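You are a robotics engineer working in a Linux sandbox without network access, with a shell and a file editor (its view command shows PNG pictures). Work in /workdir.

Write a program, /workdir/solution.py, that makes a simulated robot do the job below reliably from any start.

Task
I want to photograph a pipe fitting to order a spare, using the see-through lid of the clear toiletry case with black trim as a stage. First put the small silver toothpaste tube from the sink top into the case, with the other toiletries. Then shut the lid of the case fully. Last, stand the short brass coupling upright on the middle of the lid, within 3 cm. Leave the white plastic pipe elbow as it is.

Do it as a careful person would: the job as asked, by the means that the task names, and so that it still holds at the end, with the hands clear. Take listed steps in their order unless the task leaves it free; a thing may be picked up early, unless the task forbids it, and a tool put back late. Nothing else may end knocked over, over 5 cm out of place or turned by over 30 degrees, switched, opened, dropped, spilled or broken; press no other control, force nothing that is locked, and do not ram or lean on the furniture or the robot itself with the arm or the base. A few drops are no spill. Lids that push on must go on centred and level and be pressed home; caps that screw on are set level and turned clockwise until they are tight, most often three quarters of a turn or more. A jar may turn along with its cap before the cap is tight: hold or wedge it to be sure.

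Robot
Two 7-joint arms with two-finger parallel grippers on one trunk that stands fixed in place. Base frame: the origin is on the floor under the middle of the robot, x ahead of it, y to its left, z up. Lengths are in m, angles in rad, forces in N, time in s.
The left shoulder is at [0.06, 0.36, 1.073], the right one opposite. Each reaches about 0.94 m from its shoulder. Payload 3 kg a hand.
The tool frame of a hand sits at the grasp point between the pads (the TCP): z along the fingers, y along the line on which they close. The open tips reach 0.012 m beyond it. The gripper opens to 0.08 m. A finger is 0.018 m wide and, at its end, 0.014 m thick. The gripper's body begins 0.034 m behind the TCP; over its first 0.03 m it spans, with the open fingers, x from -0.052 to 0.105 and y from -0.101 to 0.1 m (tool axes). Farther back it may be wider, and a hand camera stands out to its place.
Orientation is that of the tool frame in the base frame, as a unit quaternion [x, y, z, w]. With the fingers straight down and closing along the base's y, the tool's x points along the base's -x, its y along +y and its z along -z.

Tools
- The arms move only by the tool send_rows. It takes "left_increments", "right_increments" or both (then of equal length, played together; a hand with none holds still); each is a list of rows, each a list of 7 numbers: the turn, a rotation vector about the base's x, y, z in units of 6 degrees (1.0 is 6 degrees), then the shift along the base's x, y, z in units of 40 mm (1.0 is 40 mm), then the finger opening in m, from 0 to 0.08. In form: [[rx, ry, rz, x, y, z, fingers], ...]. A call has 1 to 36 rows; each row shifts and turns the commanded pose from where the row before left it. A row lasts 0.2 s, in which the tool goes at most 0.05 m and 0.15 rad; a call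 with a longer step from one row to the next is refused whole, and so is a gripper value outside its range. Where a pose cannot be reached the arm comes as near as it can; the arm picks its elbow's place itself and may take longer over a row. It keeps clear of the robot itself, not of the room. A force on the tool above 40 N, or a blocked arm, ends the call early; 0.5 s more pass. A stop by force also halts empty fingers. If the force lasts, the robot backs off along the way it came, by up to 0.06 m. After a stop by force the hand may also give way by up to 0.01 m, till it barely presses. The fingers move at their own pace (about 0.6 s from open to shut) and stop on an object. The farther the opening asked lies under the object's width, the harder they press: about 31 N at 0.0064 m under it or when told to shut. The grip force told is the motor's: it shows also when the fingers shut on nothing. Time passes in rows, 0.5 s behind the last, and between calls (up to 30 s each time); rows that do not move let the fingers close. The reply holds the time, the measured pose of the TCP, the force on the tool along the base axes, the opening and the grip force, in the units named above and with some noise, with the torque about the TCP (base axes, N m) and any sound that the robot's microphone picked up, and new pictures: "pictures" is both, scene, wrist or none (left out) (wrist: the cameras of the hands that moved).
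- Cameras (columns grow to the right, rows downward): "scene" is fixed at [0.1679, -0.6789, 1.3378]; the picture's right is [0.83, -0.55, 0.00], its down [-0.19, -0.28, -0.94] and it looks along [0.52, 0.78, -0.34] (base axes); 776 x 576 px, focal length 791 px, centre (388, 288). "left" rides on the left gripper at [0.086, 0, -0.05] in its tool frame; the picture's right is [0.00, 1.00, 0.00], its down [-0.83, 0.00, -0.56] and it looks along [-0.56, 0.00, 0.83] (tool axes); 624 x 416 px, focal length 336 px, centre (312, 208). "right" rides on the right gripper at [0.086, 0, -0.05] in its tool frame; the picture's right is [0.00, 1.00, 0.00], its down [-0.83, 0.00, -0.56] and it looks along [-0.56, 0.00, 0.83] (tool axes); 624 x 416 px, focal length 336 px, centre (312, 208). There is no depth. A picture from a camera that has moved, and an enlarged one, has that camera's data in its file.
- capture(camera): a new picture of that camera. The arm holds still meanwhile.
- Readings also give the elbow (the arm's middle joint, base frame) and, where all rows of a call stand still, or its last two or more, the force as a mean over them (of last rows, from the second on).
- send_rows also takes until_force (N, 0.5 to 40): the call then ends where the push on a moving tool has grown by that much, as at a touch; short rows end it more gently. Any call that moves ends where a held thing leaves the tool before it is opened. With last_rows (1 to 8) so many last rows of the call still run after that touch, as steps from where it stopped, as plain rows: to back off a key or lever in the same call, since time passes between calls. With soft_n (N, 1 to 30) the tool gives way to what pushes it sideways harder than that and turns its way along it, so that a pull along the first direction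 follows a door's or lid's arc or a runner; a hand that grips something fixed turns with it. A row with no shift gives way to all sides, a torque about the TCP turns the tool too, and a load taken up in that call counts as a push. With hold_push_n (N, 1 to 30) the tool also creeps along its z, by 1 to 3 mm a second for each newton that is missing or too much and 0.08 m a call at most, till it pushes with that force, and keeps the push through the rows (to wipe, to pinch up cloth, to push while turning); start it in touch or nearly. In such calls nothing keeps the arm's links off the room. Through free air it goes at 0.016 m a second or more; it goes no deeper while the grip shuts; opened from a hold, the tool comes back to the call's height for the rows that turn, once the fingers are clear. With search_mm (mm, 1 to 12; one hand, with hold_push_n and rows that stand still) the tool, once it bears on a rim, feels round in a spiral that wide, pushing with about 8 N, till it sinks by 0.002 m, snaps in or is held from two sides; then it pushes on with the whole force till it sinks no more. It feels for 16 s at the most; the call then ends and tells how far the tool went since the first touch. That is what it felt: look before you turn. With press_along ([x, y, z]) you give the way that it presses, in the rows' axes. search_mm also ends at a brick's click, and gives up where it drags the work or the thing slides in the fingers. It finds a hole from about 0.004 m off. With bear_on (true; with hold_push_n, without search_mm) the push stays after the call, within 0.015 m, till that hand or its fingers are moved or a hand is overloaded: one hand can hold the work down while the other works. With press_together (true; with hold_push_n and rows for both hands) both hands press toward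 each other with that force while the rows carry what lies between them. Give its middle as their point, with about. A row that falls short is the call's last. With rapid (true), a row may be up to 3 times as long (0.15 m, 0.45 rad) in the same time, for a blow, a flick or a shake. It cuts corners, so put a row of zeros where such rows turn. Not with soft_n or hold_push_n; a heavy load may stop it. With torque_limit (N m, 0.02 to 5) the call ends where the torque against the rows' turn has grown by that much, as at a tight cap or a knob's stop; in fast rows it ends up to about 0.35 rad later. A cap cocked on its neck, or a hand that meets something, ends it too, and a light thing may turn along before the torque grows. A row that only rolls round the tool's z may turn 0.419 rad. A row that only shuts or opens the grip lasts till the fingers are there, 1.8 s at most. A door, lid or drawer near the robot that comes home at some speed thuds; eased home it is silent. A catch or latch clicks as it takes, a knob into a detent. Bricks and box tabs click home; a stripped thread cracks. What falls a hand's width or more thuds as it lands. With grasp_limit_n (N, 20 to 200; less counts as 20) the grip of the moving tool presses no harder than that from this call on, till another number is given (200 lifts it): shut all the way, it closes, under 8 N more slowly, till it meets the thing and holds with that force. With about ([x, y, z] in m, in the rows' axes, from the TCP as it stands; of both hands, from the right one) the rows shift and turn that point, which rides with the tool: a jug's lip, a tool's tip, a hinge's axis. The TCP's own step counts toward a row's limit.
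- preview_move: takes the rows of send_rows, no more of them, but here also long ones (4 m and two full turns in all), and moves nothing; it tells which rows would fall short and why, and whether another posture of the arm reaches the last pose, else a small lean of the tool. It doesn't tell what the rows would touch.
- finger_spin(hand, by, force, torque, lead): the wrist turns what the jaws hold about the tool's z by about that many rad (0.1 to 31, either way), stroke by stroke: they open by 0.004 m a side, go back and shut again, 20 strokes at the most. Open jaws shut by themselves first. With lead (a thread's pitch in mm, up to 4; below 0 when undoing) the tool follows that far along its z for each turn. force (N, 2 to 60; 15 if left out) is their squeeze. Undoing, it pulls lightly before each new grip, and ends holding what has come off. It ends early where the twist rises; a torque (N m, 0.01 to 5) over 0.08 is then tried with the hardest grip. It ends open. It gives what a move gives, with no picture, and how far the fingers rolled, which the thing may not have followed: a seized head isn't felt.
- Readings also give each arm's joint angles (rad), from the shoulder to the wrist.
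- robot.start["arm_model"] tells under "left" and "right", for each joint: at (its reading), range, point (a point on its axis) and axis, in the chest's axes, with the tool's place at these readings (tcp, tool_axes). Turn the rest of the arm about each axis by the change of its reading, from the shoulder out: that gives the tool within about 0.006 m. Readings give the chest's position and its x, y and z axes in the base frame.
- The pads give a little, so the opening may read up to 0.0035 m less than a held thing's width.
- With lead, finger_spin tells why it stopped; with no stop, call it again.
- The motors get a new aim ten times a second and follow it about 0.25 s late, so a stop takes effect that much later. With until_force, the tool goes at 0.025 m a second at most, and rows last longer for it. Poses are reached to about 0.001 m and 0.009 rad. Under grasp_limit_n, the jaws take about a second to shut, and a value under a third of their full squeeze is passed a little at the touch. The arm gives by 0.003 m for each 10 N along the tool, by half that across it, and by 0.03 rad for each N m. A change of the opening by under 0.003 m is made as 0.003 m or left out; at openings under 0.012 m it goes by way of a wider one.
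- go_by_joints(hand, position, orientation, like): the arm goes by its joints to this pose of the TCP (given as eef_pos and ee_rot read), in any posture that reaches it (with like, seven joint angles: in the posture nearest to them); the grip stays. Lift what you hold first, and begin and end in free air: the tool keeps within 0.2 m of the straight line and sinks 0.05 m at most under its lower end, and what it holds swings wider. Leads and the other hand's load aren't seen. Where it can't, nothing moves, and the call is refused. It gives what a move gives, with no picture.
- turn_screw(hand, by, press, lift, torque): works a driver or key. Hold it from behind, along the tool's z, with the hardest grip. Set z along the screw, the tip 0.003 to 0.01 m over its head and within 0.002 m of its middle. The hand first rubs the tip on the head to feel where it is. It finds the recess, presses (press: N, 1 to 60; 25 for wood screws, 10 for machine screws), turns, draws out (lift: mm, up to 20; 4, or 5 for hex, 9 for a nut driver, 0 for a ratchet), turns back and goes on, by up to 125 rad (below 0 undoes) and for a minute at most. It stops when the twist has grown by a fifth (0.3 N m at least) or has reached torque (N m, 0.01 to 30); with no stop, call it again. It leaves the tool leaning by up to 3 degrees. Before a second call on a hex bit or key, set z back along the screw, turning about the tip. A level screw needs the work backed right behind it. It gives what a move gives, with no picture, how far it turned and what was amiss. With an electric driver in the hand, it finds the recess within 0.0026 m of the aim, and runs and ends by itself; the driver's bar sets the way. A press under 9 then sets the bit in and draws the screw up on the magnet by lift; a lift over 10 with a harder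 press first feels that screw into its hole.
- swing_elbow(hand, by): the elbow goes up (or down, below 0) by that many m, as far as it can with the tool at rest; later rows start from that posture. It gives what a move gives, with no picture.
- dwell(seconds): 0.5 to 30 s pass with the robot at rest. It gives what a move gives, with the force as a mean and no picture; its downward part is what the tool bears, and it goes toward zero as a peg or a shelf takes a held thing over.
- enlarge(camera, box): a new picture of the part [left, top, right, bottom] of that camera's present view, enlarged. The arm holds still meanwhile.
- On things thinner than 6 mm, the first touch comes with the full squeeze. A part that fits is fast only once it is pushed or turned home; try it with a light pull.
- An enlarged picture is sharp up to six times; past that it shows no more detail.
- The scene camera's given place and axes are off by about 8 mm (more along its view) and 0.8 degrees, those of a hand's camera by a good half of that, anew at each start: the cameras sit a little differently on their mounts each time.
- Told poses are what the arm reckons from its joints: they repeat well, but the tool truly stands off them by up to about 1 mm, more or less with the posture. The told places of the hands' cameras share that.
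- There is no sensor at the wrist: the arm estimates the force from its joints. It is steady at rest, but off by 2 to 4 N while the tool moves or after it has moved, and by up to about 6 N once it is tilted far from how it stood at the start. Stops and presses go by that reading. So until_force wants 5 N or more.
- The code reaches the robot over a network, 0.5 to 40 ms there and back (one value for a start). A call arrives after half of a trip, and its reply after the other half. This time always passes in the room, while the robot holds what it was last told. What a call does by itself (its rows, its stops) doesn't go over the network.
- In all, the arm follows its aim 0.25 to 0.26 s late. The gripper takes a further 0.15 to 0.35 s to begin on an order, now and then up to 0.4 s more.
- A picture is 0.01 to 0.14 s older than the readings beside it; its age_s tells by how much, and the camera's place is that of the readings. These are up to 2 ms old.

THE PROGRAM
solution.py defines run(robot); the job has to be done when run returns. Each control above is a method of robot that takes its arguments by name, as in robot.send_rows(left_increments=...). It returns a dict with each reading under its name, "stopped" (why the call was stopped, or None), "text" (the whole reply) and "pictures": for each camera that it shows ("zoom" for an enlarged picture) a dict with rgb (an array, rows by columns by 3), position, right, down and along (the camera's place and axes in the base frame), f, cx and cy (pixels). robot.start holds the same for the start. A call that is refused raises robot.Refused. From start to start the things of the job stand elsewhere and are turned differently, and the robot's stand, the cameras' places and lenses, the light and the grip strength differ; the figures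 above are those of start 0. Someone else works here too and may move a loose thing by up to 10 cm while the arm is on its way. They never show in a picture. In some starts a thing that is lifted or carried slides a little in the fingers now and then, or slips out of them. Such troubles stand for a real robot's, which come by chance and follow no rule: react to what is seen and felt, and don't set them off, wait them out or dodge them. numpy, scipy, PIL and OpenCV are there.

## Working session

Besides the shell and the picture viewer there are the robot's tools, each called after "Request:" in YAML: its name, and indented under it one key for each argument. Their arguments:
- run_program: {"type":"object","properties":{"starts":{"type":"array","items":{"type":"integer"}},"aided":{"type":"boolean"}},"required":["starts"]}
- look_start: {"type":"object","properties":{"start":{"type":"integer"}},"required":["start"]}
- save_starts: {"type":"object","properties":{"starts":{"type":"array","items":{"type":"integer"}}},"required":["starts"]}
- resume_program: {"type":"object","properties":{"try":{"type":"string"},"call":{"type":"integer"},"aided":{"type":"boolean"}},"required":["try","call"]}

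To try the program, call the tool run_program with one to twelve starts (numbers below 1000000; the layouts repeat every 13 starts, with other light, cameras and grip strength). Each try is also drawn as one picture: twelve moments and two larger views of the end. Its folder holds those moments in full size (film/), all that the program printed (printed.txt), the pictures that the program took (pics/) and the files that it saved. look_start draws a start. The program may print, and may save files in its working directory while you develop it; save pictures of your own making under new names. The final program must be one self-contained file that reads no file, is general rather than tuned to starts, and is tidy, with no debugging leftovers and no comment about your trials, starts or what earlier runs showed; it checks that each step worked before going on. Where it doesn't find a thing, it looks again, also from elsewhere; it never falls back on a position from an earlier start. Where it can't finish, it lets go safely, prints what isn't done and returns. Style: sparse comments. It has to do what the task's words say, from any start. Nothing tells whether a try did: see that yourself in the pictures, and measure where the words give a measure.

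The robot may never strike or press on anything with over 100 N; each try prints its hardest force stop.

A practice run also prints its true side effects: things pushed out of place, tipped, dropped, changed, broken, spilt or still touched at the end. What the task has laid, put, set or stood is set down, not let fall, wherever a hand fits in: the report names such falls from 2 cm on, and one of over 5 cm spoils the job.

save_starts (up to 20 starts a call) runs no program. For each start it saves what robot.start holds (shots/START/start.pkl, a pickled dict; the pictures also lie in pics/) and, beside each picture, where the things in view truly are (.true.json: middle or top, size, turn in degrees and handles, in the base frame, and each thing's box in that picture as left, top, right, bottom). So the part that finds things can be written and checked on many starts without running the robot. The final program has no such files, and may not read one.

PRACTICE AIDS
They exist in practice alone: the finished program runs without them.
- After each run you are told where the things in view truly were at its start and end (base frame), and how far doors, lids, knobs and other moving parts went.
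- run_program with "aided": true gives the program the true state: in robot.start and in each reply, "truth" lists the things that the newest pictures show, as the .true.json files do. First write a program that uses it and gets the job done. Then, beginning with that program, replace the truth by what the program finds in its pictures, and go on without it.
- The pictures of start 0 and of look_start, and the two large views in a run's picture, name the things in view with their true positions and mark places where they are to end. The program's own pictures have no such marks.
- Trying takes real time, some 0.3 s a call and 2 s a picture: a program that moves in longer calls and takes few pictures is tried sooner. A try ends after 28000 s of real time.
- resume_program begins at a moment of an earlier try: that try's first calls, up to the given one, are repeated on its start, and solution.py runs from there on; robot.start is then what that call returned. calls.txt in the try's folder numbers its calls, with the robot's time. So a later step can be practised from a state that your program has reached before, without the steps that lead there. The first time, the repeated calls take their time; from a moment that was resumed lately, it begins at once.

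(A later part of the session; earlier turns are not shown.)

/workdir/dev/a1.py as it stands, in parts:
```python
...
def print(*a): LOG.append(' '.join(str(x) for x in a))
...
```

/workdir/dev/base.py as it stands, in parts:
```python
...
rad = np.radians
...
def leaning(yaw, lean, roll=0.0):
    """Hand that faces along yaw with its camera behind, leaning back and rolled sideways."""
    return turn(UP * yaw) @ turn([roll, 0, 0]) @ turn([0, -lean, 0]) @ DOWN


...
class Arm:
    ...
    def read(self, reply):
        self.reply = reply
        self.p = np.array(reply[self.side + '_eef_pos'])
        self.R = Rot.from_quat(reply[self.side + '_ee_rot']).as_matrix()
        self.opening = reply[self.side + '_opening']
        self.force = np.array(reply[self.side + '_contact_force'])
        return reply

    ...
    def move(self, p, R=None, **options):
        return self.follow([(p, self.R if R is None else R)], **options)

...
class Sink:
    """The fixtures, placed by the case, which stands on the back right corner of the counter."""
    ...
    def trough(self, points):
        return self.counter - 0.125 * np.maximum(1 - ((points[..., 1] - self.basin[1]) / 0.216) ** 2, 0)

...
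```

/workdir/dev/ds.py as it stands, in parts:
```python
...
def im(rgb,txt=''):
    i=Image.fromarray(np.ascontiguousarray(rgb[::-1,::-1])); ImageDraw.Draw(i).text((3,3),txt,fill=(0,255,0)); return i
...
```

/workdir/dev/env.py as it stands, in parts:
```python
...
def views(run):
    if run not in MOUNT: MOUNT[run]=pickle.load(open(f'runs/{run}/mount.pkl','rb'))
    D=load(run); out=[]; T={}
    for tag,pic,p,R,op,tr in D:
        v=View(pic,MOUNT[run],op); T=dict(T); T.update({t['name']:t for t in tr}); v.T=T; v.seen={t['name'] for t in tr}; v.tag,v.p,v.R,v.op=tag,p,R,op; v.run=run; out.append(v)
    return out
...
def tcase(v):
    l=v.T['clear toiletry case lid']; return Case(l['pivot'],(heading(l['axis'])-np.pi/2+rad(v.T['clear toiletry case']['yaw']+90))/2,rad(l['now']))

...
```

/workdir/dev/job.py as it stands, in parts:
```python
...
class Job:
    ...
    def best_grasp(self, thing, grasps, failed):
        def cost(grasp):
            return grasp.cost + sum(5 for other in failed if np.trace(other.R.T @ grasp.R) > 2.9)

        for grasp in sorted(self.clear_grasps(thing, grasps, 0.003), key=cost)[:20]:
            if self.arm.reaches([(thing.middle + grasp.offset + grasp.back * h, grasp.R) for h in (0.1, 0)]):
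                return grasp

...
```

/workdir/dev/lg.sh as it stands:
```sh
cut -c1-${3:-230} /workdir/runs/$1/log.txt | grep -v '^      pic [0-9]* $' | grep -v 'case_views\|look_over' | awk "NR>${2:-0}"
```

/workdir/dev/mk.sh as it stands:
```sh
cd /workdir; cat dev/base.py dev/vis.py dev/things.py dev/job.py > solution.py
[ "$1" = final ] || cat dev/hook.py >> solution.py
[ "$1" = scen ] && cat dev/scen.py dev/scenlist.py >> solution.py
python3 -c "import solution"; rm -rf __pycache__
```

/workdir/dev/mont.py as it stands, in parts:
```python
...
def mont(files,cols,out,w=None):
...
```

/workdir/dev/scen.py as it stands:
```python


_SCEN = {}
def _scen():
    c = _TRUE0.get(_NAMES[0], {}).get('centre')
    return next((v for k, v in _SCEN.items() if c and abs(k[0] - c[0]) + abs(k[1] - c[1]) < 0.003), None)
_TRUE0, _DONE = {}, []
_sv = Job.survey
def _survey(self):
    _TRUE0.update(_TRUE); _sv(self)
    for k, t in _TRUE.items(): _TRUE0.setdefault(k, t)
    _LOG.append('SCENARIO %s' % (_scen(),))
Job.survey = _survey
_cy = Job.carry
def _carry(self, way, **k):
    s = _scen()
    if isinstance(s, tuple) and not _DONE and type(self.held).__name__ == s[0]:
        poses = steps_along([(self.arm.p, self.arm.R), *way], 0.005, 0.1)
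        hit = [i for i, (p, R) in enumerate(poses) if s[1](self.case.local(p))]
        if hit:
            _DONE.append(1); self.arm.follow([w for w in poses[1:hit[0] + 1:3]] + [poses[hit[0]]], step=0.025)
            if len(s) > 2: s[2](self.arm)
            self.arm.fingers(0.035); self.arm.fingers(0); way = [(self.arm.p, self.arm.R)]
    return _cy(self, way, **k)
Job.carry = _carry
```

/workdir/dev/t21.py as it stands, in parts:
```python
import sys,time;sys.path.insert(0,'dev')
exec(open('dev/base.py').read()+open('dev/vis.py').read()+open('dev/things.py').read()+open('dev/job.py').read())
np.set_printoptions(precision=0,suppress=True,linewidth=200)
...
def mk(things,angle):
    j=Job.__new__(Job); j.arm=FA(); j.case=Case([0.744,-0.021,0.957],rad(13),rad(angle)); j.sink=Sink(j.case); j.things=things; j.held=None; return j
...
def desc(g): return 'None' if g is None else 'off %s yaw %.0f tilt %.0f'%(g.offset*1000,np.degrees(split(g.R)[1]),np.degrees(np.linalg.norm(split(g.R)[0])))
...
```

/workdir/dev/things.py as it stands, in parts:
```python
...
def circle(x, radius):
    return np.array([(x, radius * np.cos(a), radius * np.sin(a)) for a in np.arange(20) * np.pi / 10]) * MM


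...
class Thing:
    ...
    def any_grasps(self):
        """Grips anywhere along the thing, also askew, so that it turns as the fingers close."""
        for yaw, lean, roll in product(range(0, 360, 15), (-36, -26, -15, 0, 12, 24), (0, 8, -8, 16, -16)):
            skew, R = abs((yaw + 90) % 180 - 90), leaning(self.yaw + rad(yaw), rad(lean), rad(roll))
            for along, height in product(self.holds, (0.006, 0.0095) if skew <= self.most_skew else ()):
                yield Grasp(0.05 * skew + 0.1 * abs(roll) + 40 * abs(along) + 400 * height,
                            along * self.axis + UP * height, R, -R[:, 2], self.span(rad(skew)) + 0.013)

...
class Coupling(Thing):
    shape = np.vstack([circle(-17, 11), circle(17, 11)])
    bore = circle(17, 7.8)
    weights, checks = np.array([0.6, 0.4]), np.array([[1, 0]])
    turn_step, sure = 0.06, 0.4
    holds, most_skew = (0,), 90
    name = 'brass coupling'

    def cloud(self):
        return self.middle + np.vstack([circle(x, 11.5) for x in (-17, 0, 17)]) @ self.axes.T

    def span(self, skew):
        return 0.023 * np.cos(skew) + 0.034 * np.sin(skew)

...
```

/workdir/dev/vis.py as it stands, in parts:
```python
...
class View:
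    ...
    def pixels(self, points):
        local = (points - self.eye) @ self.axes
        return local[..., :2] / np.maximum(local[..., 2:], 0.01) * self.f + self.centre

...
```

```bash
cd /workdir && sh dev/lg.sh 018_start4 14 200 | head -26; for s in 3 2 0; do echo == $s; sh dev/lg.sh 018_start$s 0 200 | awk '/bring<stand/{f=1} f' | grep -v "find_case\|on_lid" | tail -12; done
```

```text
 48.2 close_on<pick            [ 0.5429 -0.0338  0.961 ] t15 y24 F[2. 1. 1.] op 0.0461  
      still_there -> True: Tube [ 0.597  -0.0092  0.8552] [204.   0.] m0.39 ERR [ 1.  -0.2  0.2]
 51.4 close_on<pick            [ 0.5423 -0.0341  0.9012] t15 y24 F[ 1.  0. -0.] op 0.0461  
      still_there -> False: 
 53.8 close_on<pick            [ 0.542  -0.0333  0.8609] t15 y24 F[ 4.  0. -0.] op 0.0461  
 55.6 close_on<pick            [ 0.5418 -0.0332  0.8609] t15 y24 F[ 4.  0. -0.] op 0.0218  
      close_on -> held: held [ 56.7   0.  -21. ] m0.00
 59.0 bring<pack_tube          [ 0.5155 -0.0341  0.9609] t15 y24 F[ 3.  2. -1.] op 0.0218 INHAND [-1. -0. -0.] exp -156 0 toothpaste [0.57, -0.01, 0.955] -156.0 0 
      has_slid -> False: 
 62.7 bring<pack_tube          [ 0.5889 -0.0399  1.0324] t28 y71 F[ 1.  3. -2.] op 0.0218 INHAND [-0.  0.  0.] exp -112 24 toothpaste [0.613, 0.015, 1.028] -112.0 24 
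 63.8 bring<pack_tube          [ 0.5888 -0.04    1.0324] t28 y72 F[ 2.  1. -2.] op 0.0346 INHAND [ -69.   64. -147.] exp -111 24 toothpaste [0.608, -0.011, 0.856] -112.0 0 heard: thud
 64.9 bring<pack_tube          [ 0.5888 -0.04    1.0323] t28 y72 F[ 2.  1. -2.] op 0.0 INHAND [ -69.   65. -147.] exp -111 24 toothpaste [0.608, -0.011, 0.855] -112.0 0 
 65.6 bring<pack_tube          [ 0.5888 -0.04    1.0323] t28 y72 F[ 2.  1. -2.] op 0.0 INHAND [ -69.   65. -147.] exp -111 24  
 66.5 bring<pack_tube          [ 0.5889 -0.0402  1.083 ] t28 y72 F[ 2.  1. -1.] op 0.0  
      find_case -> : case [0.7449 0.0284 0.9578] 12.0 92.2 m0.54 ERR [-0.1 -0.6  0.8] -0.1
      tube_is_in -> False: 
      find -> True: Tube [ 0.6081 -0.0108  0.8552] [248.   0.] m0.44 ERR [0.1 0.2 0.2]
 83.0 close_on<pick            [ 0.5844 -0.0668  0.9615] t15 y68 F[3. 2. 1.] op 0.0461  
      still_there -> True: Tube [ 0.6081 -0.0107  0.8552] [248.   0.] m0.47 ERR [0.1 0.3 0.2]
 86.2 close_on<pick            [ 0.5858 -0.0662  0.8999] t15 y68 F[ 4.  1. -0.] op 0.0461  
      still_there -> True: Tube [ 0.6078 -0.011   0.8552] [248.   0.] m0.42 ERR [-0.2 -0.   0.2]
 88.6 close_on<pick            [ 0.5858 -0.067   0.8607] t15 y68 F[3. 1. 1.] op 0.0461  
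 90.4 close_on<pick            [ 0.5846 -0.0668  0.8615] t15 y68 F[ 3.  2. -3.] op 0.0214 toothpaste [0.607, -0.01, 0.855] -112.0 0 
      close_on -> held: held [ 56.8   0.  -21.6] m0.00
 91.7 bring<pack_tube          [ 0.5665 -0.0609  0.8711] t15 y68 F[ 3.  1. -3.] op 0.0214 INHAND [ 1.  1. -1.] exp -112 0 toothpaste [0.589, -0.004, 0.864] -112.0 0 
      pic 27 toothpaste [0.589, -0.004, 0.865] -112.0 0
== 3
130.1 bring<stand_coupling     [0.6145 0.0009 0.8757] t20 y11 F[ 0. -0.  2.] op 0.0223 INHAND [-1. -1.  3.] exp 158 0 coupling [0.613, 0.0, 0.874] -136.0 0 
      has_slid -> False: 
131.1 bring<stand_coupling     [0.6146 0.001  0.8902] t20 y11 F[1. 1. 1.] op 0.0223 INHAND [-1. -1.  2.] exp 142 0 coupling [0.613, 0.0, 0.888] -136.0 0 
132.2 bring<stand_coupling     [0.5552 0.0703 0.8906] t20 y11 F[1. 1. 0.] op 0.0223 INHAND [-2.  0.  2.] exp 168 0 coupling [0.553, 0.07, 0.888] -136.0 0 
133.3 bring<stand_coupling     [0.5545 0.0711 0.8904] t20 y11 F[0. 1. 1.] op 0.0353 INHAND [  -9.  148. -155.] exp 158 0 coupling [0.569, 0.225, 0.737] 89.0 60 
134.5 bring<stand_coupling     [0.5545 0.0711 0.8905] t20 y11 F[0. 1. 1.] op 0.0 INHAND [ -14.  144. -161.] exp 158 0 coupling [0.568, 0.22, 0.73] 91.0 90 
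135.2 bring<stand_coupling     [0.5545 0.0711 0.8904] t20 y11 F[0. 1. 1.] op 0.0 INHAND [ -14.  144. -161.] exp 158 0  
136.1 bring<stand_coupling     [0.5541 0.0706 0.9402] t20 y11 F[2. 1. 1.] op 0.0  
      find -> True: Coupling [0.5684 0.2206 0.7284] [1. 0.] m0.56 ERR [ 0.4  0.6 -1.6]
153.8 stand_clear              [0.4632 0.1911 1.0151] t15 y65 F[-0.  1.  3.] op 0.0797  
== 2
100.8 bring<stand_coupling     [0.3507 0.0158 0.8737] t20 y12 F[-1. -0.  1.] op 0.0229 INHAND [ 0.  0. -2.] exp 102 0 coupling [0.351, 0.016, 0.867] -37.0 0 
103.0 bring<stand_coupling     [ 0.2801 -0.0039  0.8751] t30 y23 F[ 2.  1. -0.] op 0.0229 INHAND [ 0.  0. -2.] exp 23 50 coupling [0.275, -0.006, 0.87] -38.0 50 
104.1 bring<stand_coupling     [ 0.2809 -0.0039  0.8745] t30 y23 F[1. 0. 0.] op 0.0349 INHAND [ 474.  202. -704.] exp 23 50 coupling [0.252, 0.205, 0.025] 76.0 43 heard: thud
105.2 bring<stand_coupling     [ 0.2809 -0.0039  0.8745] t30 y23 F[1. 0. 0.] op 0.0 INHAND [ 414.  325. -756.] exp 23 50 coupling [0.132, 0.288, 0.011] -174.0 90 
106.0 bring<stand_coupling     [ 0.2809 -0.0039  0.8745] t30 y23 F[1. 0. 0.] op 0.0 INHAND [ 412.  326. -757.] exp 23 50 coupling [0.13, 0.288, 0.011] -174.0 90 
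106.9 bring<stand_coupling     [ 0.2811 -0.0041  0.924 ] t30 y23 F[0. 1. 0.] op 0.0  
      find -> False: 
146.3 stand_clear              [0.4207 0.2373 1.1695] t18 y13 F[ 0. -2.  1.] op 0.08  
== 0
119.6 bring<stand_coupling     [ 0.6649 -0.0505  0.8765] t21 y13 F[-1.  0.  0.] op 0.0221 INHAND [-1. -0.  0.] exp -128 0 coupling [0.664, -0.051, 0.871] -169.0 0 
      has_slid -> False: 
122.0 bring<stand_coupling     [ 0.6641 -0.0497  0.9871] t20 y13 F[-0.  0. -1.] op 0.0221 INHAND [-1. -0.  0.] exp 143 0 coupling [0.663, -0.05, 0.982] -169.0 0 
123.1 bring<stand_coupling     [ 0.664  -0.0495  0.9868] t10 y17 F[-0. -0. -1.] op 0.0221 INHAND [-1.  0.  0.] exp 18 10 coupling [0.662, -0.05, 0.982] -165.0 10 
124.2 bring<stand_coupling     [ 0.6642 -0.0498  0.988 ] t10 y17 F[-0.  0. -1.] op 0.0352 INHAND [-473.  -57. -461.] exp 18 10 coupling [0.311, -0.222, 0.448] 73.0 122 heard: thud
125.6 bring<stand_coupling     [ 0.6642 -0.0496  0.987 ] t10 y17 F[-0.  0. -0.] op 0.0 INHAND [-464.  110. -905.] exp 18 10 coupling [0.343, -0.038, 0.011] 134.0 90 heard: thud, thud, thud, thud
126.3 bring<stand_coupling     [ 0.6642 -0.0496  0.987 ] t10 y17 F[-0.  0. -0.] op 0.0 INHAND [-464.  110. -905.] exp 18 10  
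127.2 bring<stand_coupling     [ 0.6642 -0.05    1.0376] t10 y17 F[0. 1. 0.] op 0.0  
      find -> False: 
170.6 stand_clear              [0.5333 0.1176 1.1944] t13 y74 F[ 0.  1. -0.] op 0.08  
```

```bash
cd /workdir && python3 - <<'E'
def sub(f,a,b):
    s=open(f).read(); assert s.count(a)==1,(f,a,s.count(a)); open(f,'w').write(s.replace(a,b))
B,T,J='dev/base.py','dev/things.py','dev/job.py'
sub(B,"self.counter - 0.125 * np.maximum(1 - ((points[..., 1] - self.basin[1]) / 0.216) ** 2, 0)","self.counter - 0.127 * np.maximum(1 - (abs(points[..., 1] - self.basin[1]) / 0.216) ** 2.2, 0)")
sub(T,"holds, most_skew = (0,), 90","holds, most_skew = (0, 0.009, -0.009), 90")
E
cat > dev/t22.py <<'E'
exec(open('dev/env.py').read())
V=views('018_start3'); ims=[]; sink=Sink(tcase(V[0]))
for v in V[-2:]:
    I=v.rgb.copy()
    for p in v.pixels(sink.cloud): cv2.circle(I,tuple(int(x) for x in p.round()),1,(255,0,0),-1)
    y=np.linspace(-0.2,0.2,81)
    for sx in (1,-1):
        P=sink.basin+np.c_[0*y,y,0*y]; P[:,2]=sink.trough(P); P[:,0]+=sx*(0.118-(sink.counter-P[:,2])/3.8)
        for p in v.pixels(P): cv2.circle(I,tuple(int(x) for x in p.round()),1,(0,160,0),-1)
    ims.append(im(I))
mont(ims,2,'/tmp/a.png')
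E
python3 dev/t22.py; cat >> dev/t21.py <<'E'
t=Coupling([0.5684,0.2206-0.05,0.7284,0,0]); j=mk({Coupling:t},0); print(desc(j.best_grasp(t,t.any_grasps(),[])))
E
python3 dev/t21.py c | tail -23 | grep -c None;  python3 dev/t21.py c | tail -1
```

```text
1
off [-9.  0. 10.] yaw 180 tilt 8
```

View /tmp/a.png

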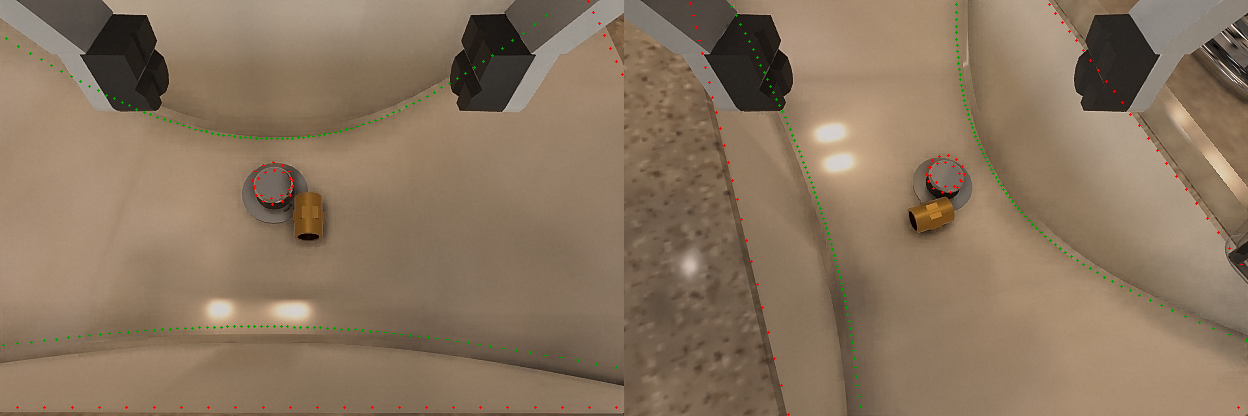

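```bash
cd /workdir && cat > dev/scenlist.py <<'E'
_SCEN.update({(0.596, -0.009): ('Tube', lambda l: l[2] > 30, lambda a: a.move(a.p + [0, 0.1, 0])),
  (0.553, 0.001): ('Coupling', lambda l: l[2] > -70, lambda a: a.move(a.p + [-0.06, 0.07, 0])),
  (0.549, -0.033): ('Coupling', lambda l: l[2] > -84 and l[0] > -160, lambda a: a.move(a.p + [-0.05, -0.02, -0.005], leaning(0.9, rad(-35))))})
E
sh dev/mk.sh scen
```

```text
(no output)
```

Request:
run_program:
  starts: [4,3,2]
  aided: true

```text
start 4: the program ran to its end; ended at 155 s after 140 calls; force stops 1, the hardest at 44 N; side effects: none; picture: runs/019_start4/film.png
truly, at the start (base frame, m): travel toothpaste middle [0.596, -0.009, 0.855], turned -156.0 degrees; clear toiletry case middle [0.716, 0.002, 0.907], turned -78.0 degrees; clear toiletry case lid middle [0.756, 0.033, 0.993], turned to 92.3 degrees (shut 0.0, open 95.0); brass coupling middle [0.425, -0.038, 0.861], turned -24.0 degrees; soap dispenser pump middle [0.756, 0.462, 1.002], slid to -0.0 (shut 0.0, open 0.014); sink hot tap middle [0.782, 0.315, 0.927], turned to 0.0 degrees (shut 0.0, open 80.0); sink cold tap middle [0.782, 0.197, 0.927], turned to 0.0 degrees (shut 0.0, open 80.0); pop-up rod middle [0.808, 0.256, 0.926], slid to -0.0 (shut 0.0, open 0.03); soap dispenser middle [0.764, 0.457, 0.919], turned -125.0 degrees; oval sponge middle [0.773, 0.381, 0.877]; bathroom window middle [0.906, -0.183, 1.246], slid to 0.0 (shut 0.0, open 0.46); small hairbrush middle [0.688, 0.008, 0.899], turned -79.0 degrees; palm brush middle [0.762, 0.529, 0.902], turned -90.0 degrees; toothbrush case middle [0.721, 0.026, 0.889], turned -73.0 degrees; travel spray middle [0.69, 0.017, 0.876], turned -72.0 degrees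; plastic pipe elbow middle [0.541, 0.515, 0.855], turned -90.0 degrees
truly, at the end (base frame, m): travel toothpaste middle [0.602, 0.257, 0.739], turned -133.0 degrees; clear toiletry case middle [0.716, 0.002, 0.907], turned -78.0 degrees; clear toiletry case lid middle [0.756, 0.033, 0.993], turned to 92.3 degrees (shut 0.0, open 95.0); brass coupling middle [0.425, -0.038, 0.861], turned -24.0 degrees; small hairbrush middle [0.688, 0.008, 0.899], turned -79.0 degrees; sink cold tap middle [0.782, 0.197, 0.927], turned to 0.0 degrees (shut 0.0, open 80.0); pop-up stopper middle [0.595, 0.25, 0.725], slid to 0.0082 (shut 0.0, open 0.012); plastic pipe elbow middle [0.541, 0.515, 0.855], turned -90.0 degrees; sink hot tap middle [0.782, 0.315, 0.927], turned to 0.0 degrees (shut 0.0, open 80.0); travel spray middle [0.69, 0.017, 0.876], turned -72.0 degrees; pop-up rod middle [0.808, 0.256, 0.947], slid to 0.0206 (shut 0.0, open 0.03); toothbrush case middle [0.721, 0.026, 0.889], turned -73.0 degrees; soap dispenser pump middle [0.756, 0.462, 1.002], slid to -0.0 (shut 0.0, open 0.014); oval sponge middle [0.773, 0.381, 0.877]; shower curtain middle [0.322, 0.652, 1.049], its own corners [[0.019, 0.652, 0.171], [0.655, 0.637, 0.171], [0.63, 0.677, 1.93], [0.05, 0.717, 1.93]], 3% lying open; soap dispenser middle [0.764, 0.457, 0.919], turned -125.0 degrees
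truly, parts that move: clear toiletry case lid turns from 0 (shut) to 95 (open) degrees: 92.3 at the start, 92.3 to 92.3 on the way, 92.3 at the end; soap dispenser pump slides from 0 (shut) to 14 (open) mm: -0 at the start, -0 to -0 on the way, -0 at the end; sink hot tap turns from 0 (shut) to 80 (open) degrees: 0 at the start, 0 to 0 on the way, 0 at the end; sink cold tap turns from 0 (shut) to 80 (open) degrees: 0 at the start, 0 to 0 on the way, 0 at the end; pop-up rod slides from 0 (shut) to 30 (open) mm: -0 at the start, -0 to 20.6 on the way, 20.6 at the end; bathroom window slides from 0 (shut) to 460 (open) mm: 0 at the start, 0 to 0 on the way, 0 at the end; pop-up stopper slides from 0 (shut) to 12 (open) mm: 0 at the start, 0 to 8.2 on the way, 8.2 at the end; flush lever turns from 0 (shut) to 28 (open) degrees: -0 at the start, -0 to -0 on the way, -0 at the end
Not done: put the tube into the case, shut the lid, stand the coupling on the lid (the toothpaste tube could not be picked up).

start 3: the program ran to its end; ended at 331 s after 226 calls; force stops 0; side effects: none; picture: runs/019_start3/film.png
truly, at the start (base frame, m): travel toothpaste middle [0.553, 0.001, 0.855], turned 152.0 degrees; clear toiletry case middle [0.715, 0.002, 0.907], turned -77.0 degrees; clear toiletry case lid middle [0.754, 0.034, 0.993], turned to 92.3 degrees (shut 0.0, open 95.0); brass coupling middle [0.441, -0.032, 0.861], turned -137.0 degrees; soap dispenser pump middle [0.756, 0.462, 1.002], slid to -0.0 (shut 0.0, open 0.014); sink hot tap middle [0.782, 0.315, 0.927], turned to 0.0 degrees (shut 0.0, open 80.0); bathroom window middle [0.906, -0.183, 1.246], slid to 0.0 (shut 0.0, open 0.46); sink cold tap middle [0.782, 0.196,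 0.927], turned to 0.0 degrees (shut 0.0, open 80.0); soap dispenser middle [0.764, 0.457, 0.919], turned -125.0 degrees; oval sponge middle [0.773, 0.381, 0.877]; palm brush middle [0.762, 0.529, 0.902], turned -90.0 degrees; air freshener can button middle [0.403, -0.507, 0.968], slid to -0.0 (shut 0.0, open 0.004); plastic pipe elbow middle [0.542, 0.514, 0.855], turned -90.0 degrees; small hairbrush middle [0.687, 0.007, 0.9], turned -78.0 degrees; artificial boxwood middle [0.411, -0.326, 0.824], turned -95.0 degrees
truly, at the end (base frame, m): travel toothpaste middle [0.719, 0.009, 0.925], turned -96.0 degrees; clear toiletry case middle [0.719, 0.002, 0.907], turned -77.0 degrees; clear toiletry case lid middle [0.713, 0.023, 0.967], turned to -0.0 degrees (shut 0.0, open 95.0); brass coupling middle [0.712, 0.02, 0.996], turned 67.0 degrees; bathroom window middle [0.906, -0.183, 1.246], slid to 0.0 (shut 0.0, open 0.46); small hairbrush middle [0.691, 0.008, 0.9], turned -78.0 degrees; toothbrush case middle [0.723, 0.027, 0.889], turned -72.0 degrees; travel spray middle [0.693, 0.016, 0.876], turned -73.0 degrees; sink cold tap middle [0.782, 0.196, 0.927], turned to 0.0 degrees (shut 0.0, open 80.0); shower curtain middle [0.322, 0.651, 1.049], its own corners [[0.019, 0.652, 0.171], [0.655, 0.637, 0.171], [0.63, 0.677, 1.93], [0.05, 0.717, 1.93]], 3% lying open; pop-up rod middle [0.808, 0.256, 0.926], slid to -0.0 (shut 0.0, open 0.03)
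truly, parts that move: clear toiletry case lid turns from 0 (shut) to 95 (open) degrees: 92.3 at the start, -0 to 92.4 on the way, -0 at the end; soap dispenser pump slides from 0 (shut) to 14 (open) mm: -0 at the start, -0 to -0 on the way, -0 at the end; sink hot tap turns from 0 (shut) to 80 (open) degrees: 0 at the start, 0 to 0 on the way, 0 at the end; bathroom window slides from 0 (shut) to 460 (open) mm: 0 at the start, 0 to 0 on the way, 0 at the end; sink cold tap turns from 0 (shut) to 80 (open) degrees: 0 at the start, 0 to 0 on the way, 0 at the end; air freshener can button slides from 0 (shut) to 4 (open) mm: -0 at the start, -0 to -0 on the way, -0 at the end; pop-up rod slides from 0 (shut) to 30 (open) mm: -0 at the start, -0 to -0 on the way, -0 at the end; pop-up stopper slides from 0 (shut) to 12 (open) mm: 0 at the start, 0 to 0 on the way, 0 at the end

start 2: the program ran to its end; ended at 159 s after 102 calls; force stops 0; side effects: none; picture: runs/019_start2/film.png
truly, at the start (base frame, m): travel toothpaste middle [0.549, -0.033, 0.855], turned 159.0 degrees; clear toiletry case middle [0.665, 0.002, 0.907], turned -77.0 degrees; clear toiletry case lid middle [0.704, 0.034, 0.993], turned to 92.3 degrees (shut 0.0, open 95.0); brass coupling middle [0.351, 0.017, 0.861], turned -38.0 degrees; bathroom window middle [0.856, -0.183, 1.246], slid to 0.0 (shut 0.0, open 0.46); sink cold tap middle [0.732, 0.197, 0.927], turned to 0.0 degrees (shut 0.0, open 80.0); soap dispenser pump middle [0.706, 0.462, 1.002], slid to -0.0 (shut 0.0, open 0.014); sink hot tap middle [0.732, 0.315, 0.927], turned to 0.0 degrees (shut 0.0, open 80.0); pop-up rod middle [0.758, 0.256, 0.926], slid to -0.0 (shut 0.0, open 0.03); small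 hairbrush middle [0.637, 0.007, 0.9], turned -78.0 degrees
truly, at the end (base frame, m): travel toothpaste middle [0.671, 0.022, 0.925], turned -74.0 degrees; clear toiletry case middle [0.673, 0.004, 0.907], turned -77.0 degrees; clear toiletry case lid middle [0.666, 0.026, 0.967], turned to -0.0 degrees (shut 0.0, open 95.0); brass coupling middle [0.668, 0.023, 0.996], turned -6.0 degrees; bathroom window middle [0.856, -0.183, 1.246], slid to 0.0 (shut 0.0, open 0.46); small hairbrush middle [0.644, 0.01, 0.9], turned -78.0 degrees; toothbrush case middle [0.675, 0.029, 0.889], turned -73.0 degrees; travel spray middle [0.645, 0.018, 0.876], turned -73.0 degrees; sink cold tap middle [0.732, 0.197, 0.927], turned to 0.0 degrees (shut 0.0, open 80.0); shower curtain middle [0.272, 0.652, 1.049], its own corners [[-0.031, 0.652, 0.171], [0.605, 0.637, 0.171], [0.58, 0.677, 1.93], [0.0, 0.717, 1.93]], 3% lying open; pop-up rod middle [0.758, 0.256, 0.926], slid to -0.0 (shut 0.0, open 0.03); soap dispenser pump middle [0.706, 0.462, 1.002], slid to -0.0 (shut 0.0, open 0.014)
truly, parts that move: clear toiletry case lid turns from 0 (shut) to 95 (open) degrees: 92.3 at the start, 0 to 92.4 on the way, -0 at the end; bathroom window slides from 0 (shut) to 460 (open) mm: 0 at the start, 0 to 0 on the way, 0 at the end; sink cold tap turns from 0 (shut) to 80 (open) degrees: 0 at the start, 0 to 0 on the way, 0 at the end; soap dispenser pump slides from 0 (shut) to 14 (open) mm: -0 at the start, -0 to -0 on the way, -0 at the end; sink hot tap turns from 0 (shut) to 80 (open) degrees: 0 at the start, 0 to 0 on the way, 0 at the end; pop-up rod slides from 0 (shut) to 30 (open) mm: -0 at the start, -0 to -0 on the way, -0 at the end; pop-up stopper slides from 0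 (shut) to 12 (open) mm: 0 at the start, 0 to 0 on the way, 0 at the end; flush lever turns from 0 (shut) to 28 (open) degrees: -0 at the start, -0 to -0 on the way, -0 at the end
```

```bash
cd /workdir && sh dev/lg.sh 019_start4 16 210 | grep -v "find_case" | head -48
```

```text
 42.0 bring<pack_tube          [ 0.515  -0.0341  0.9888] t15 y24 F[ 2.  1. -1.] op 0.0221 INHAND [-0. -0. -0.] exp -156 0 toothpaste [0.57, -0.01, 0.983] -156.0 0 
 43.1 bring<pack_tube          [0.5153 0.0661 0.9893] t15 y24 F[ 1.  1. -2.] op 0.0221 INHAND [-1. -0.  0.] exp -156 0 toothpaste [0.57, 0.09, 0.984] -156.0 0 
 44.2 bring<pack_tube          [0.5151 0.066  0.9891] t15 y24 F[ 2.  1. -0.] op 0.0349 INHAND [  22.  149. -251.] exp -157 0 toothpaste [0.591, 0.26, 0.747] -101.0 0 heard: thud
 45.4 bring<pack_tube          [0.5151 0.066  0.9891] t15 y24 F[ 2.  1. -0.] op 0.0 INHAND [  22.  149. -251.] exp -157 0  
 46.0 bring<pack_tube          [0.5151 0.066  0.9891] t15 y24 F[ 2.  1. -0.] op 0.0 INHAND [  22.  149. -251.] exp -157 0  
 47.0 bring<pack_tube          [0.5159 0.0655 1.0389] t15 y23 F[ 2.  2. -4.] op 0.0  
      tube_is_in -> False: 
      find -> True: Tube [0.5846 0.2605 0.759 ] [263.  -8.] m0.30 ERR [-6.4  0.5 12. ]
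 64.3 close_on<pick            [0.516  0.2319 1.0911] t17 y63 F[ 2.  3. -2.] op 0.0678  
      close_on -> missed: 
      find -> True: Tube [0.5839 0.2603 0.7596] [264.  -8.] m0.29 ERR [-7.1  0.3 12.6]
 75.9 close_on<pick            [0.537  0.2591 0.9482] t8 y3 F[2. 1. 0.] op 0.0678  
      close_on -> missed: 
      find -> True: Tube [0.5863 0.2606 0.7559] [262.  -5.] m0.30 ERR [-4.7  0.6  8.9]
      unreachable [0.59  0.285 0.764]
 86.8 close_on<pick            [0.5132 0.2265 1.0153] t17 y63 F[-1.  2. -1.] op 0.0678  
      close_on -> missed: 
      find -> True: Tube [0.5864 0.2609 0.7552] [261.  -3.] m0.30 ERR [-4.6  0.9  8.2]
      unreachable [0.59  0.286 0.763]
      unreachable [0.586 0.261 0.765]
      unreachable [0.593 0.305 0.764]
      unreachable [0.586 0.261 0.761]
      unreachable [0.59  0.286 0.766]
      unreachable [0.586 0.261 0.761]
      unreachable [0.59  0.286 0.763]
      unreachable [0.593 0.305 0.767]
 98.7 close_on<pick            [0.5559 0.2715 0.856 ] t20 y38 F[ 2.  1. -0.] op 0.0678  
      still_there -> True: Tube [0.5837 0.2619 0.7552] [263.  -3.] m0.23 ERR [-7.3  1.9  8.2]
101.8 close_on<pick            [0.5692 0.2655 0.7969] t20 y38 F[ 2.  0. -0.] op 0.0678  
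      still_there -> True: Tube [0.5797 0.2623 0.7552] [266.  -3.] m0.22 ERR [-11.3   2.3   8.2]
104.0 close_on<pick            [0.5798 0.2627 0.7616] t20 y38 F[ 3.  3. -1.] op 0.0678  
105.8 close_on<pick            [0.5793 0.2627 0.7623] t20 y38 F[-1.  0.  1.] op 0.0 toothpaste [0.6, 0.26, 0.739] -135.0 1 
107.0 close_on<pick            [0.5795 0.2626 0.7611] t20 y38 F[ 2.  0. -2.] op 0.0678 toothpaste [0.602, 0.257, 0.739] -133.0 1 
108.8 close_on<pick            [0.5467 0.2715 0.8547] t20 y38 F[ 2.  0. -2.] op 0.0678  
      close_on -> missed: Tube [0.5797 0.2623 0.7552] [266.  -3.] m0.22 ERR [-22.3   5.3  16.2]
      find -> True: Tube [0.6064 0.2558 0.7274] [225.   7.] m0.27 ERR [  4.4  -1.2 -11.6]
121.7 close_on<pick            [0.5425 0.2533 0.9692] t7 y6 F[ 3.  2. -0.] op 0.0531  
      close_on -> missed: 
      find -> True: Tube [0.6044 0.2583 0.7364] [228.  -0.] m0.31 ERR [ 2.4  1.3 -2.6]
135.2 close_on<pick            [0.544  0.2524 0.7656] t8 y3 F[3. 0. 2.] op 0.0678  stops so far: 1, the hardest at 44 N stopped in row 7 (right hand): the force on the tool passed its limit at 44 N (the reading
      close_on -> missed: 
      find -> True: Tube [0.604  0.2579 0.7364] [228.  -1.] m0.33 ERR [ 2.   0.9 -2.6]
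      unreachable [0.634 0.291 0.747]
146.0 close_on<pick            [0.5154 0.2315 1.0265] t17 y64 F[ 2.  0. -1.] op 0.0451  stops so far: 1, the hardest at 44 Nclock: 146.0 stops so far: 1, the hardest at 44 N
      close_on -> missed: 
      find -> True: Tube [0.6057 0.2588 0.7318] [228.  -1.] m0.33 ERR [ 3.7  1.8 -7.2]
154.9 stand_clear              [0.4597 0.227  1.0439] t20 y62 F[ 2.  2. -0.] op 0.08  stops so far: 1, the hardest at 44 N
```

```bash
cd /workdir && sh dev/lg.sh 019_start3 0 190 | awk '/bring<stand/{f=1} f' | grep -v "find_case\|on_lid\|still_there -> T\|close_on<" | tail -42
```

```text
170.3 bring<stand_coupling     [ 0.6138 -0.0018  0.8761] t20 y13 F[0. 0. 1.] op 0.0223 INHAND [-1.  0.  1.] exp -133 0 coupling [0.612, -0.002, 0.872] -136.0 0 
      has_slid -> False: 
171.3 bring<stand_coupling     [ 0.6136 -0.0017  0.8859] t20 y12 F[0. 0. 1.] op 0.0223 INHAND [-0.  0.  2.] exp -130 0 coupling [0.612, -0.002, 0.882] -136.0 0 
172.5 bring<stand_coupling     [0.5539 0.0672 0.8859] t20 y12 F[ 0.  1. -1.] op 0.0223 INHAND [-1.  0.  2.] exp 98 0 coupling [0.552, 0.067, 0.882] -136.0 0 
173.6 bring<stand_coupling     [0.5533 0.0682 0.8861] t20 y12 F[-0.  2. -0.] op 0.0353 INHAND [ -18.  266. -122.] exp -101 0 coupling [0.52, 0.333, 0.76] -173.0 104 
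174.7 bring<stand_coupling     [0.5533 0.0682 0.886 ] t20 y12 F[-0.  2. -0.] op 0.0 INHAND [  -8.  158. -158.] exp -101 0 coupling [0.564, 0.232, 0.73] -180.0 90 
175.4 bring<stand_coupling     [0.5533 0.0682 0.8861] t20 y12 F[-0.  2. -0.] op 0.0 INHAND [  -8.  158. -158.] exp -101 0  
176.3 bring<stand_coupling     [0.5531 0.0679 0.9363] t20 y12 F[0. 1. 1.] op 0.0  
      find -> True: Coupling [0.5658 0.2319 0.7283] [90.  0.] m0.75 ERR [ 1.8 -0.1 -1.7]
      close_on -> missed: 
      find -> True: Coupling [0.5651 0.2313 0.7289] [89.  0.] m0.77 ERR [ 1.1 -0.7 -1.1]
      close_on -> held: held [ 6.6  0.  -7.5] m0.00
226.8 lay_out<pick             [ 0.5182 -0.0082  0.9101] t15 y210 F[0. 1. 0.] op 0.0344 INHAND [ 6. -1.  4.] exp 30 90 coupling [0.508, -0.013, 0.903] -161.0 87 
230.9 lower<lay_out            [ 0.5184 -0.0084  0.8624] t15 y210 F[-0.  1.  4.] op 0.0344 INHAND [ 6. -1.  4.] exp 30 90 coupling [0.508, -0.013, 0.856] -161.0 87 stopped in row 17 (right h
232.0 let_go<lay_out           [ 0.5184 -0.0084  0.8624] t15 y209 F[0. 0. 4.] op 0.0552 INHAND [6. 0. 3.] exp 29 90 coupling [0.509, -0.014, 0.855] -158.0 90 
233.5 let_go<lay_out           [ 0.5018 -0.0176  0.9294] t15 y209 F[ 0.  1. -1.] op 0.0552  
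      find -> True: Coupling [ 0.5088 -0.0143  0.8521] [112.   0.] m0.77 ERR [-0.2 -0.3 -2.9]
      close_on -> held: held [ 1.7  0.  -8.7] m0.00
256.9 lay_out<pick             [ 0.5136 -0.0107  0.909 ] t15 y112 F[-1.  1.  1.] op 0.022 INHAND [-0.  1.  3.] exp 112 90 coupling [0.513, -0.011, 0.903] -158.0 90 
261.2 lower<lay_out            [ 0.514  -0.0103  0.8608] t15 y112 F[2. 1. 2.] op 0.022 INHAND [0. 1. 3.] exp 112 90 coupling [0.513, -0.01, 0.855] -158.0 90 stopped in row 17 (right hand): t
262.3 let_go<lay_out           [ 0.514  -0.0103  0.8608] t15 y112 F[2. 1. 2.] op 0.0549 INHAND [ 0. -0.  3.] exp 112 90 coupling [0.514, -0.01, 0.855] -158.0 90 
263.8 let_go<lay_out           [0.5075 0.0064 0.928 ] t15 y112 F[3. 0. 0.] op 0.0549  
      find -> True: Coupling [ 0.5137 -0.0106  0.8521] [112.   0.] m0.78 ERR [-0.3 -0.6 -2.9]
      close_on -> held: held [ 3.8  0.  -9. ] m0.00
284.8 lay_out<pick             [ 0.5132 -0.0109  0.9105] t26 y112 F[ 1. -1.  0.] op 0.022 INHAND [ 0. -0.  3.] exp 112 90 coupling [0.513, -0.01, 0.903] -158.0 90 
289.1 lower<lay_out            [ 0.514  -0.0105  0.8622] t26 y112 F[0. 1. 3.] op 0.022 INHAND [-0. -0.  3.] exp 112 90 coupling [0.514, -0.01, 0.855] -158.0 90 stopped in row 17 (right hand)
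290.2 let_go<lay_out           [ 0.514  -0.0105  0.8622] t26 y112 F[0. 1. 3.] op 0.0549 INHAND [-0. -0.  3.] exp 112 90  
291.7 let_go<lay_out           [0.5014 0.0173 0.9249] t26 y112 F[ 0. -0.  1.] op 0.0549  
      find -> True: Coupling [ 0.5139 -0.0109  0.8525] [113.   0.] m0.74 ERR [-0.1 -0.9 -2.5]
      close_on -> held: held [ 2.1  0.  -6.4] m0.00
312.4 bring<stand_coupling     [ 0.547  -0.0165  0.8724] t14 y113 F[0. 1. 0.] op 0.0217 INHAND [1. 0. 3.] exp 113 90 coupling [0.546, -0.015, 0.868] -157.0 90 
      has_slid -> False: 
317.9 bring<stand_coupling     [0.6249 0.003  1.0127] t76 y13 F[3. 0. 2.] op 0.0217 INHAND [-1.  0.  3.] exp -179 0 coupling [0.628, 0.004, 1.013] 67.0 0 
      has_slid -> False: 
      case_unmoved -> True: 
319.9 bring<stand_coupling     [0.7079 0.0199 1.0036] t76 y12 F[1. 1. 1.] op 0.0217 INHAND [-1.  0.  2.] exp 1 0 coupling [0.712, 0.021, 1.004] 67.0 1 
321.5 lower<stand_coupling     [0.7086 0.0188 0.9948] t76 y13 F[1. 1. 4.] op 0.0217 INHAND [-0.  0.  3.] exp -28 0 coupling [0.712, 0.02, 0.996] 67.0 0 stopped in row 5 (right hand): the for
322.6 let_go<stand_coupling    [0.7086 0.0188 0.9948] t76 y13 F[1. 1. 3.] op 0.0456 INHAND [-0.  0.  3.] exp -28 0 coupling [0.712, 0.02, 0.996] 67.0 1 
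324.1 let_go<stand_coupling    [0.6421 0.0041 1.0114] t76 y13 F[0. 1. 2.] op 0.0456  
331.3 stand_clear              [ 0.6424 -0.0495  1.1949] t6 y70 F[-0.  1.  2.] op 0.0797  
```

```bash
cd /workdir && ls runs/019_start4 | head -20; grep -n "close_on<pick\|look_over" runs/019_start4/log.txt | sed -n '13,40p' | cut -c1-400; grep -n "" runs/019_start4/calls.txt | awk -F: '$1>=48 && $1<=52' | cut -c1-600
```

```text
calls.txt
data.pkl
film
film.png
log.txt
mount.pkl
pics
printed.txt
solution.py
52: 52.5 look_over<find           [ 0.5277 -0.0049  1.1161] t13 y75 F[ 3. -2.  0.] op 0.08  
54: 55.5 look_over<find           [0.4891 0.0658 1.1398] t20 y-0 F[2. 0. 1.] op 0.08  
56: 58.5 look_over<find           [0.5372 0.2568 0.9552] t9 y0 F[ 1. -1.  1.] op 0.08  
58: 61.1 look_over<find           [0.5165 0.2326 0.9583] t17 y64 F[2. 1. 0.] op 0.08  
61: 64.3 close_on<pick            [0.516  0.2319 1.0911] t17 y63 F[ 2.  3. -2.] op 0.0678  
63: 65.5 look_over<find           [0.5177 0.1842 1.078 ] t12 y69 F[ 2.  2. -1.] op 0.08  
65: 67.0 look_over<find           [0.5255 0.2159 1.0699] t9 y39 F[ 3.  3. -0.] op 0.08  
67: 69.7 look_over<find           [0.5156 0.2319 0.957 ] t17 y64 F[ 2.  1. -0.] op 0.08  
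69: 72.3 look_over<find           [0.5378 0.2605 0.9484] t8 y0 F[ 4.  3. -0.] op 0.08  
72: 75.9 close_on<pick            [0.537  0.2591 0.9482] t8 y3 F[2. 1. 0.] op 0.0678  
74: 77.1 look_over<find           [0.5356 0.2579 0.9571] t8 y3 F[2. 2. 0.] op 0.08  
76: 77.9 look_over<find           [0.5344 0.2565 0.9694] t8 y3 F[2. 2. 0.] op 0.08  
78: 79.8 look_over<find           [0.5365 0.256  0.9565] t9 y-0 F[ 0.  1. -1.] op 0.08  
80: 82.3 look_over<find           [0.5136 0.2276 0.9634] t17 y64 F[ 2. -1. -1.] op 0.08  
84: 86.8 close_on<pick            [0.5132 0.2265 1.0153] t17 y63 F[-1.  2. -1.] op 0.0678  
86: 88.3 look_over<find           [0.5203 0.1842 1.0742] t12 y68 F[ 2.  1. -1.] op 0.08  
88: 90.1 look_over<find           [0.5262 0.2144 1.0738] t9 y41 F[ 3.  0. -2.] op 0.08  
90: 92.6 look_over<find           [0.5163 0.2321 0.9546] t17 y64 F[-1.  2. -0.] op 0.08  
92: 95.1 look_over<find           [0.5387 0.2602 0.9468] t8 y-0 F[ 2.  1. -0.] op 0.08  
103: 98.7 close_on<pick            [0.5559 0.2715 0.856 ] t20 y38 F[ 2.  1. -0.] op 0.0678  
106:101.8 close_on<pick            [0.5692 0.2655 0.7969] t20 y38 F[ 2.  0. -0.] op 0.0678  
109:104.0 close_on<pick            [0.5798 0.2627 0.7616] t20 y38 F[ 3.  3. -1.] op 0.0678  
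110:105.8 close_on<pick            [0.5793 0.2627 0.7623] t20 y38 F[-1.  0.  1.] op 0.0 toothpaste [0.6, 0.26, 0.739] -135.0 1 
111:107.0 close_on<pick            [0.5795 0.2626 0.7611] t20 y38 F[ 2.  0. -2.] op 0.0678 toothpaste [0.602, 0.257, 0.739] -133.0 1 
112:108.8 close_on<pick            [0.5467 0.2715 0.8547] t20 y38 F[ 2.  0. -2.] op 0.0678  
114:112.1 look_over<find           [0.5205 0.1843 1.0745] t12 y68 F[ 1.  0. -2.] op 0.08  
116:113.8 look_over<find           [0.5269 0.2127 1.0744] t9 y43 F[ 1.  1. -2.] op 0.08  
118:116.5 look_over<find           [0.506  0.227  0.9723] t20 y62 F[ 2.  2. -2.] op 0.08  
48:48 61.1 s capture
49:49 62.6 s preview_move
50:50 64.3 s send_rows
51:51 65.5 s send_rows
52:52 65.5 s capture
```

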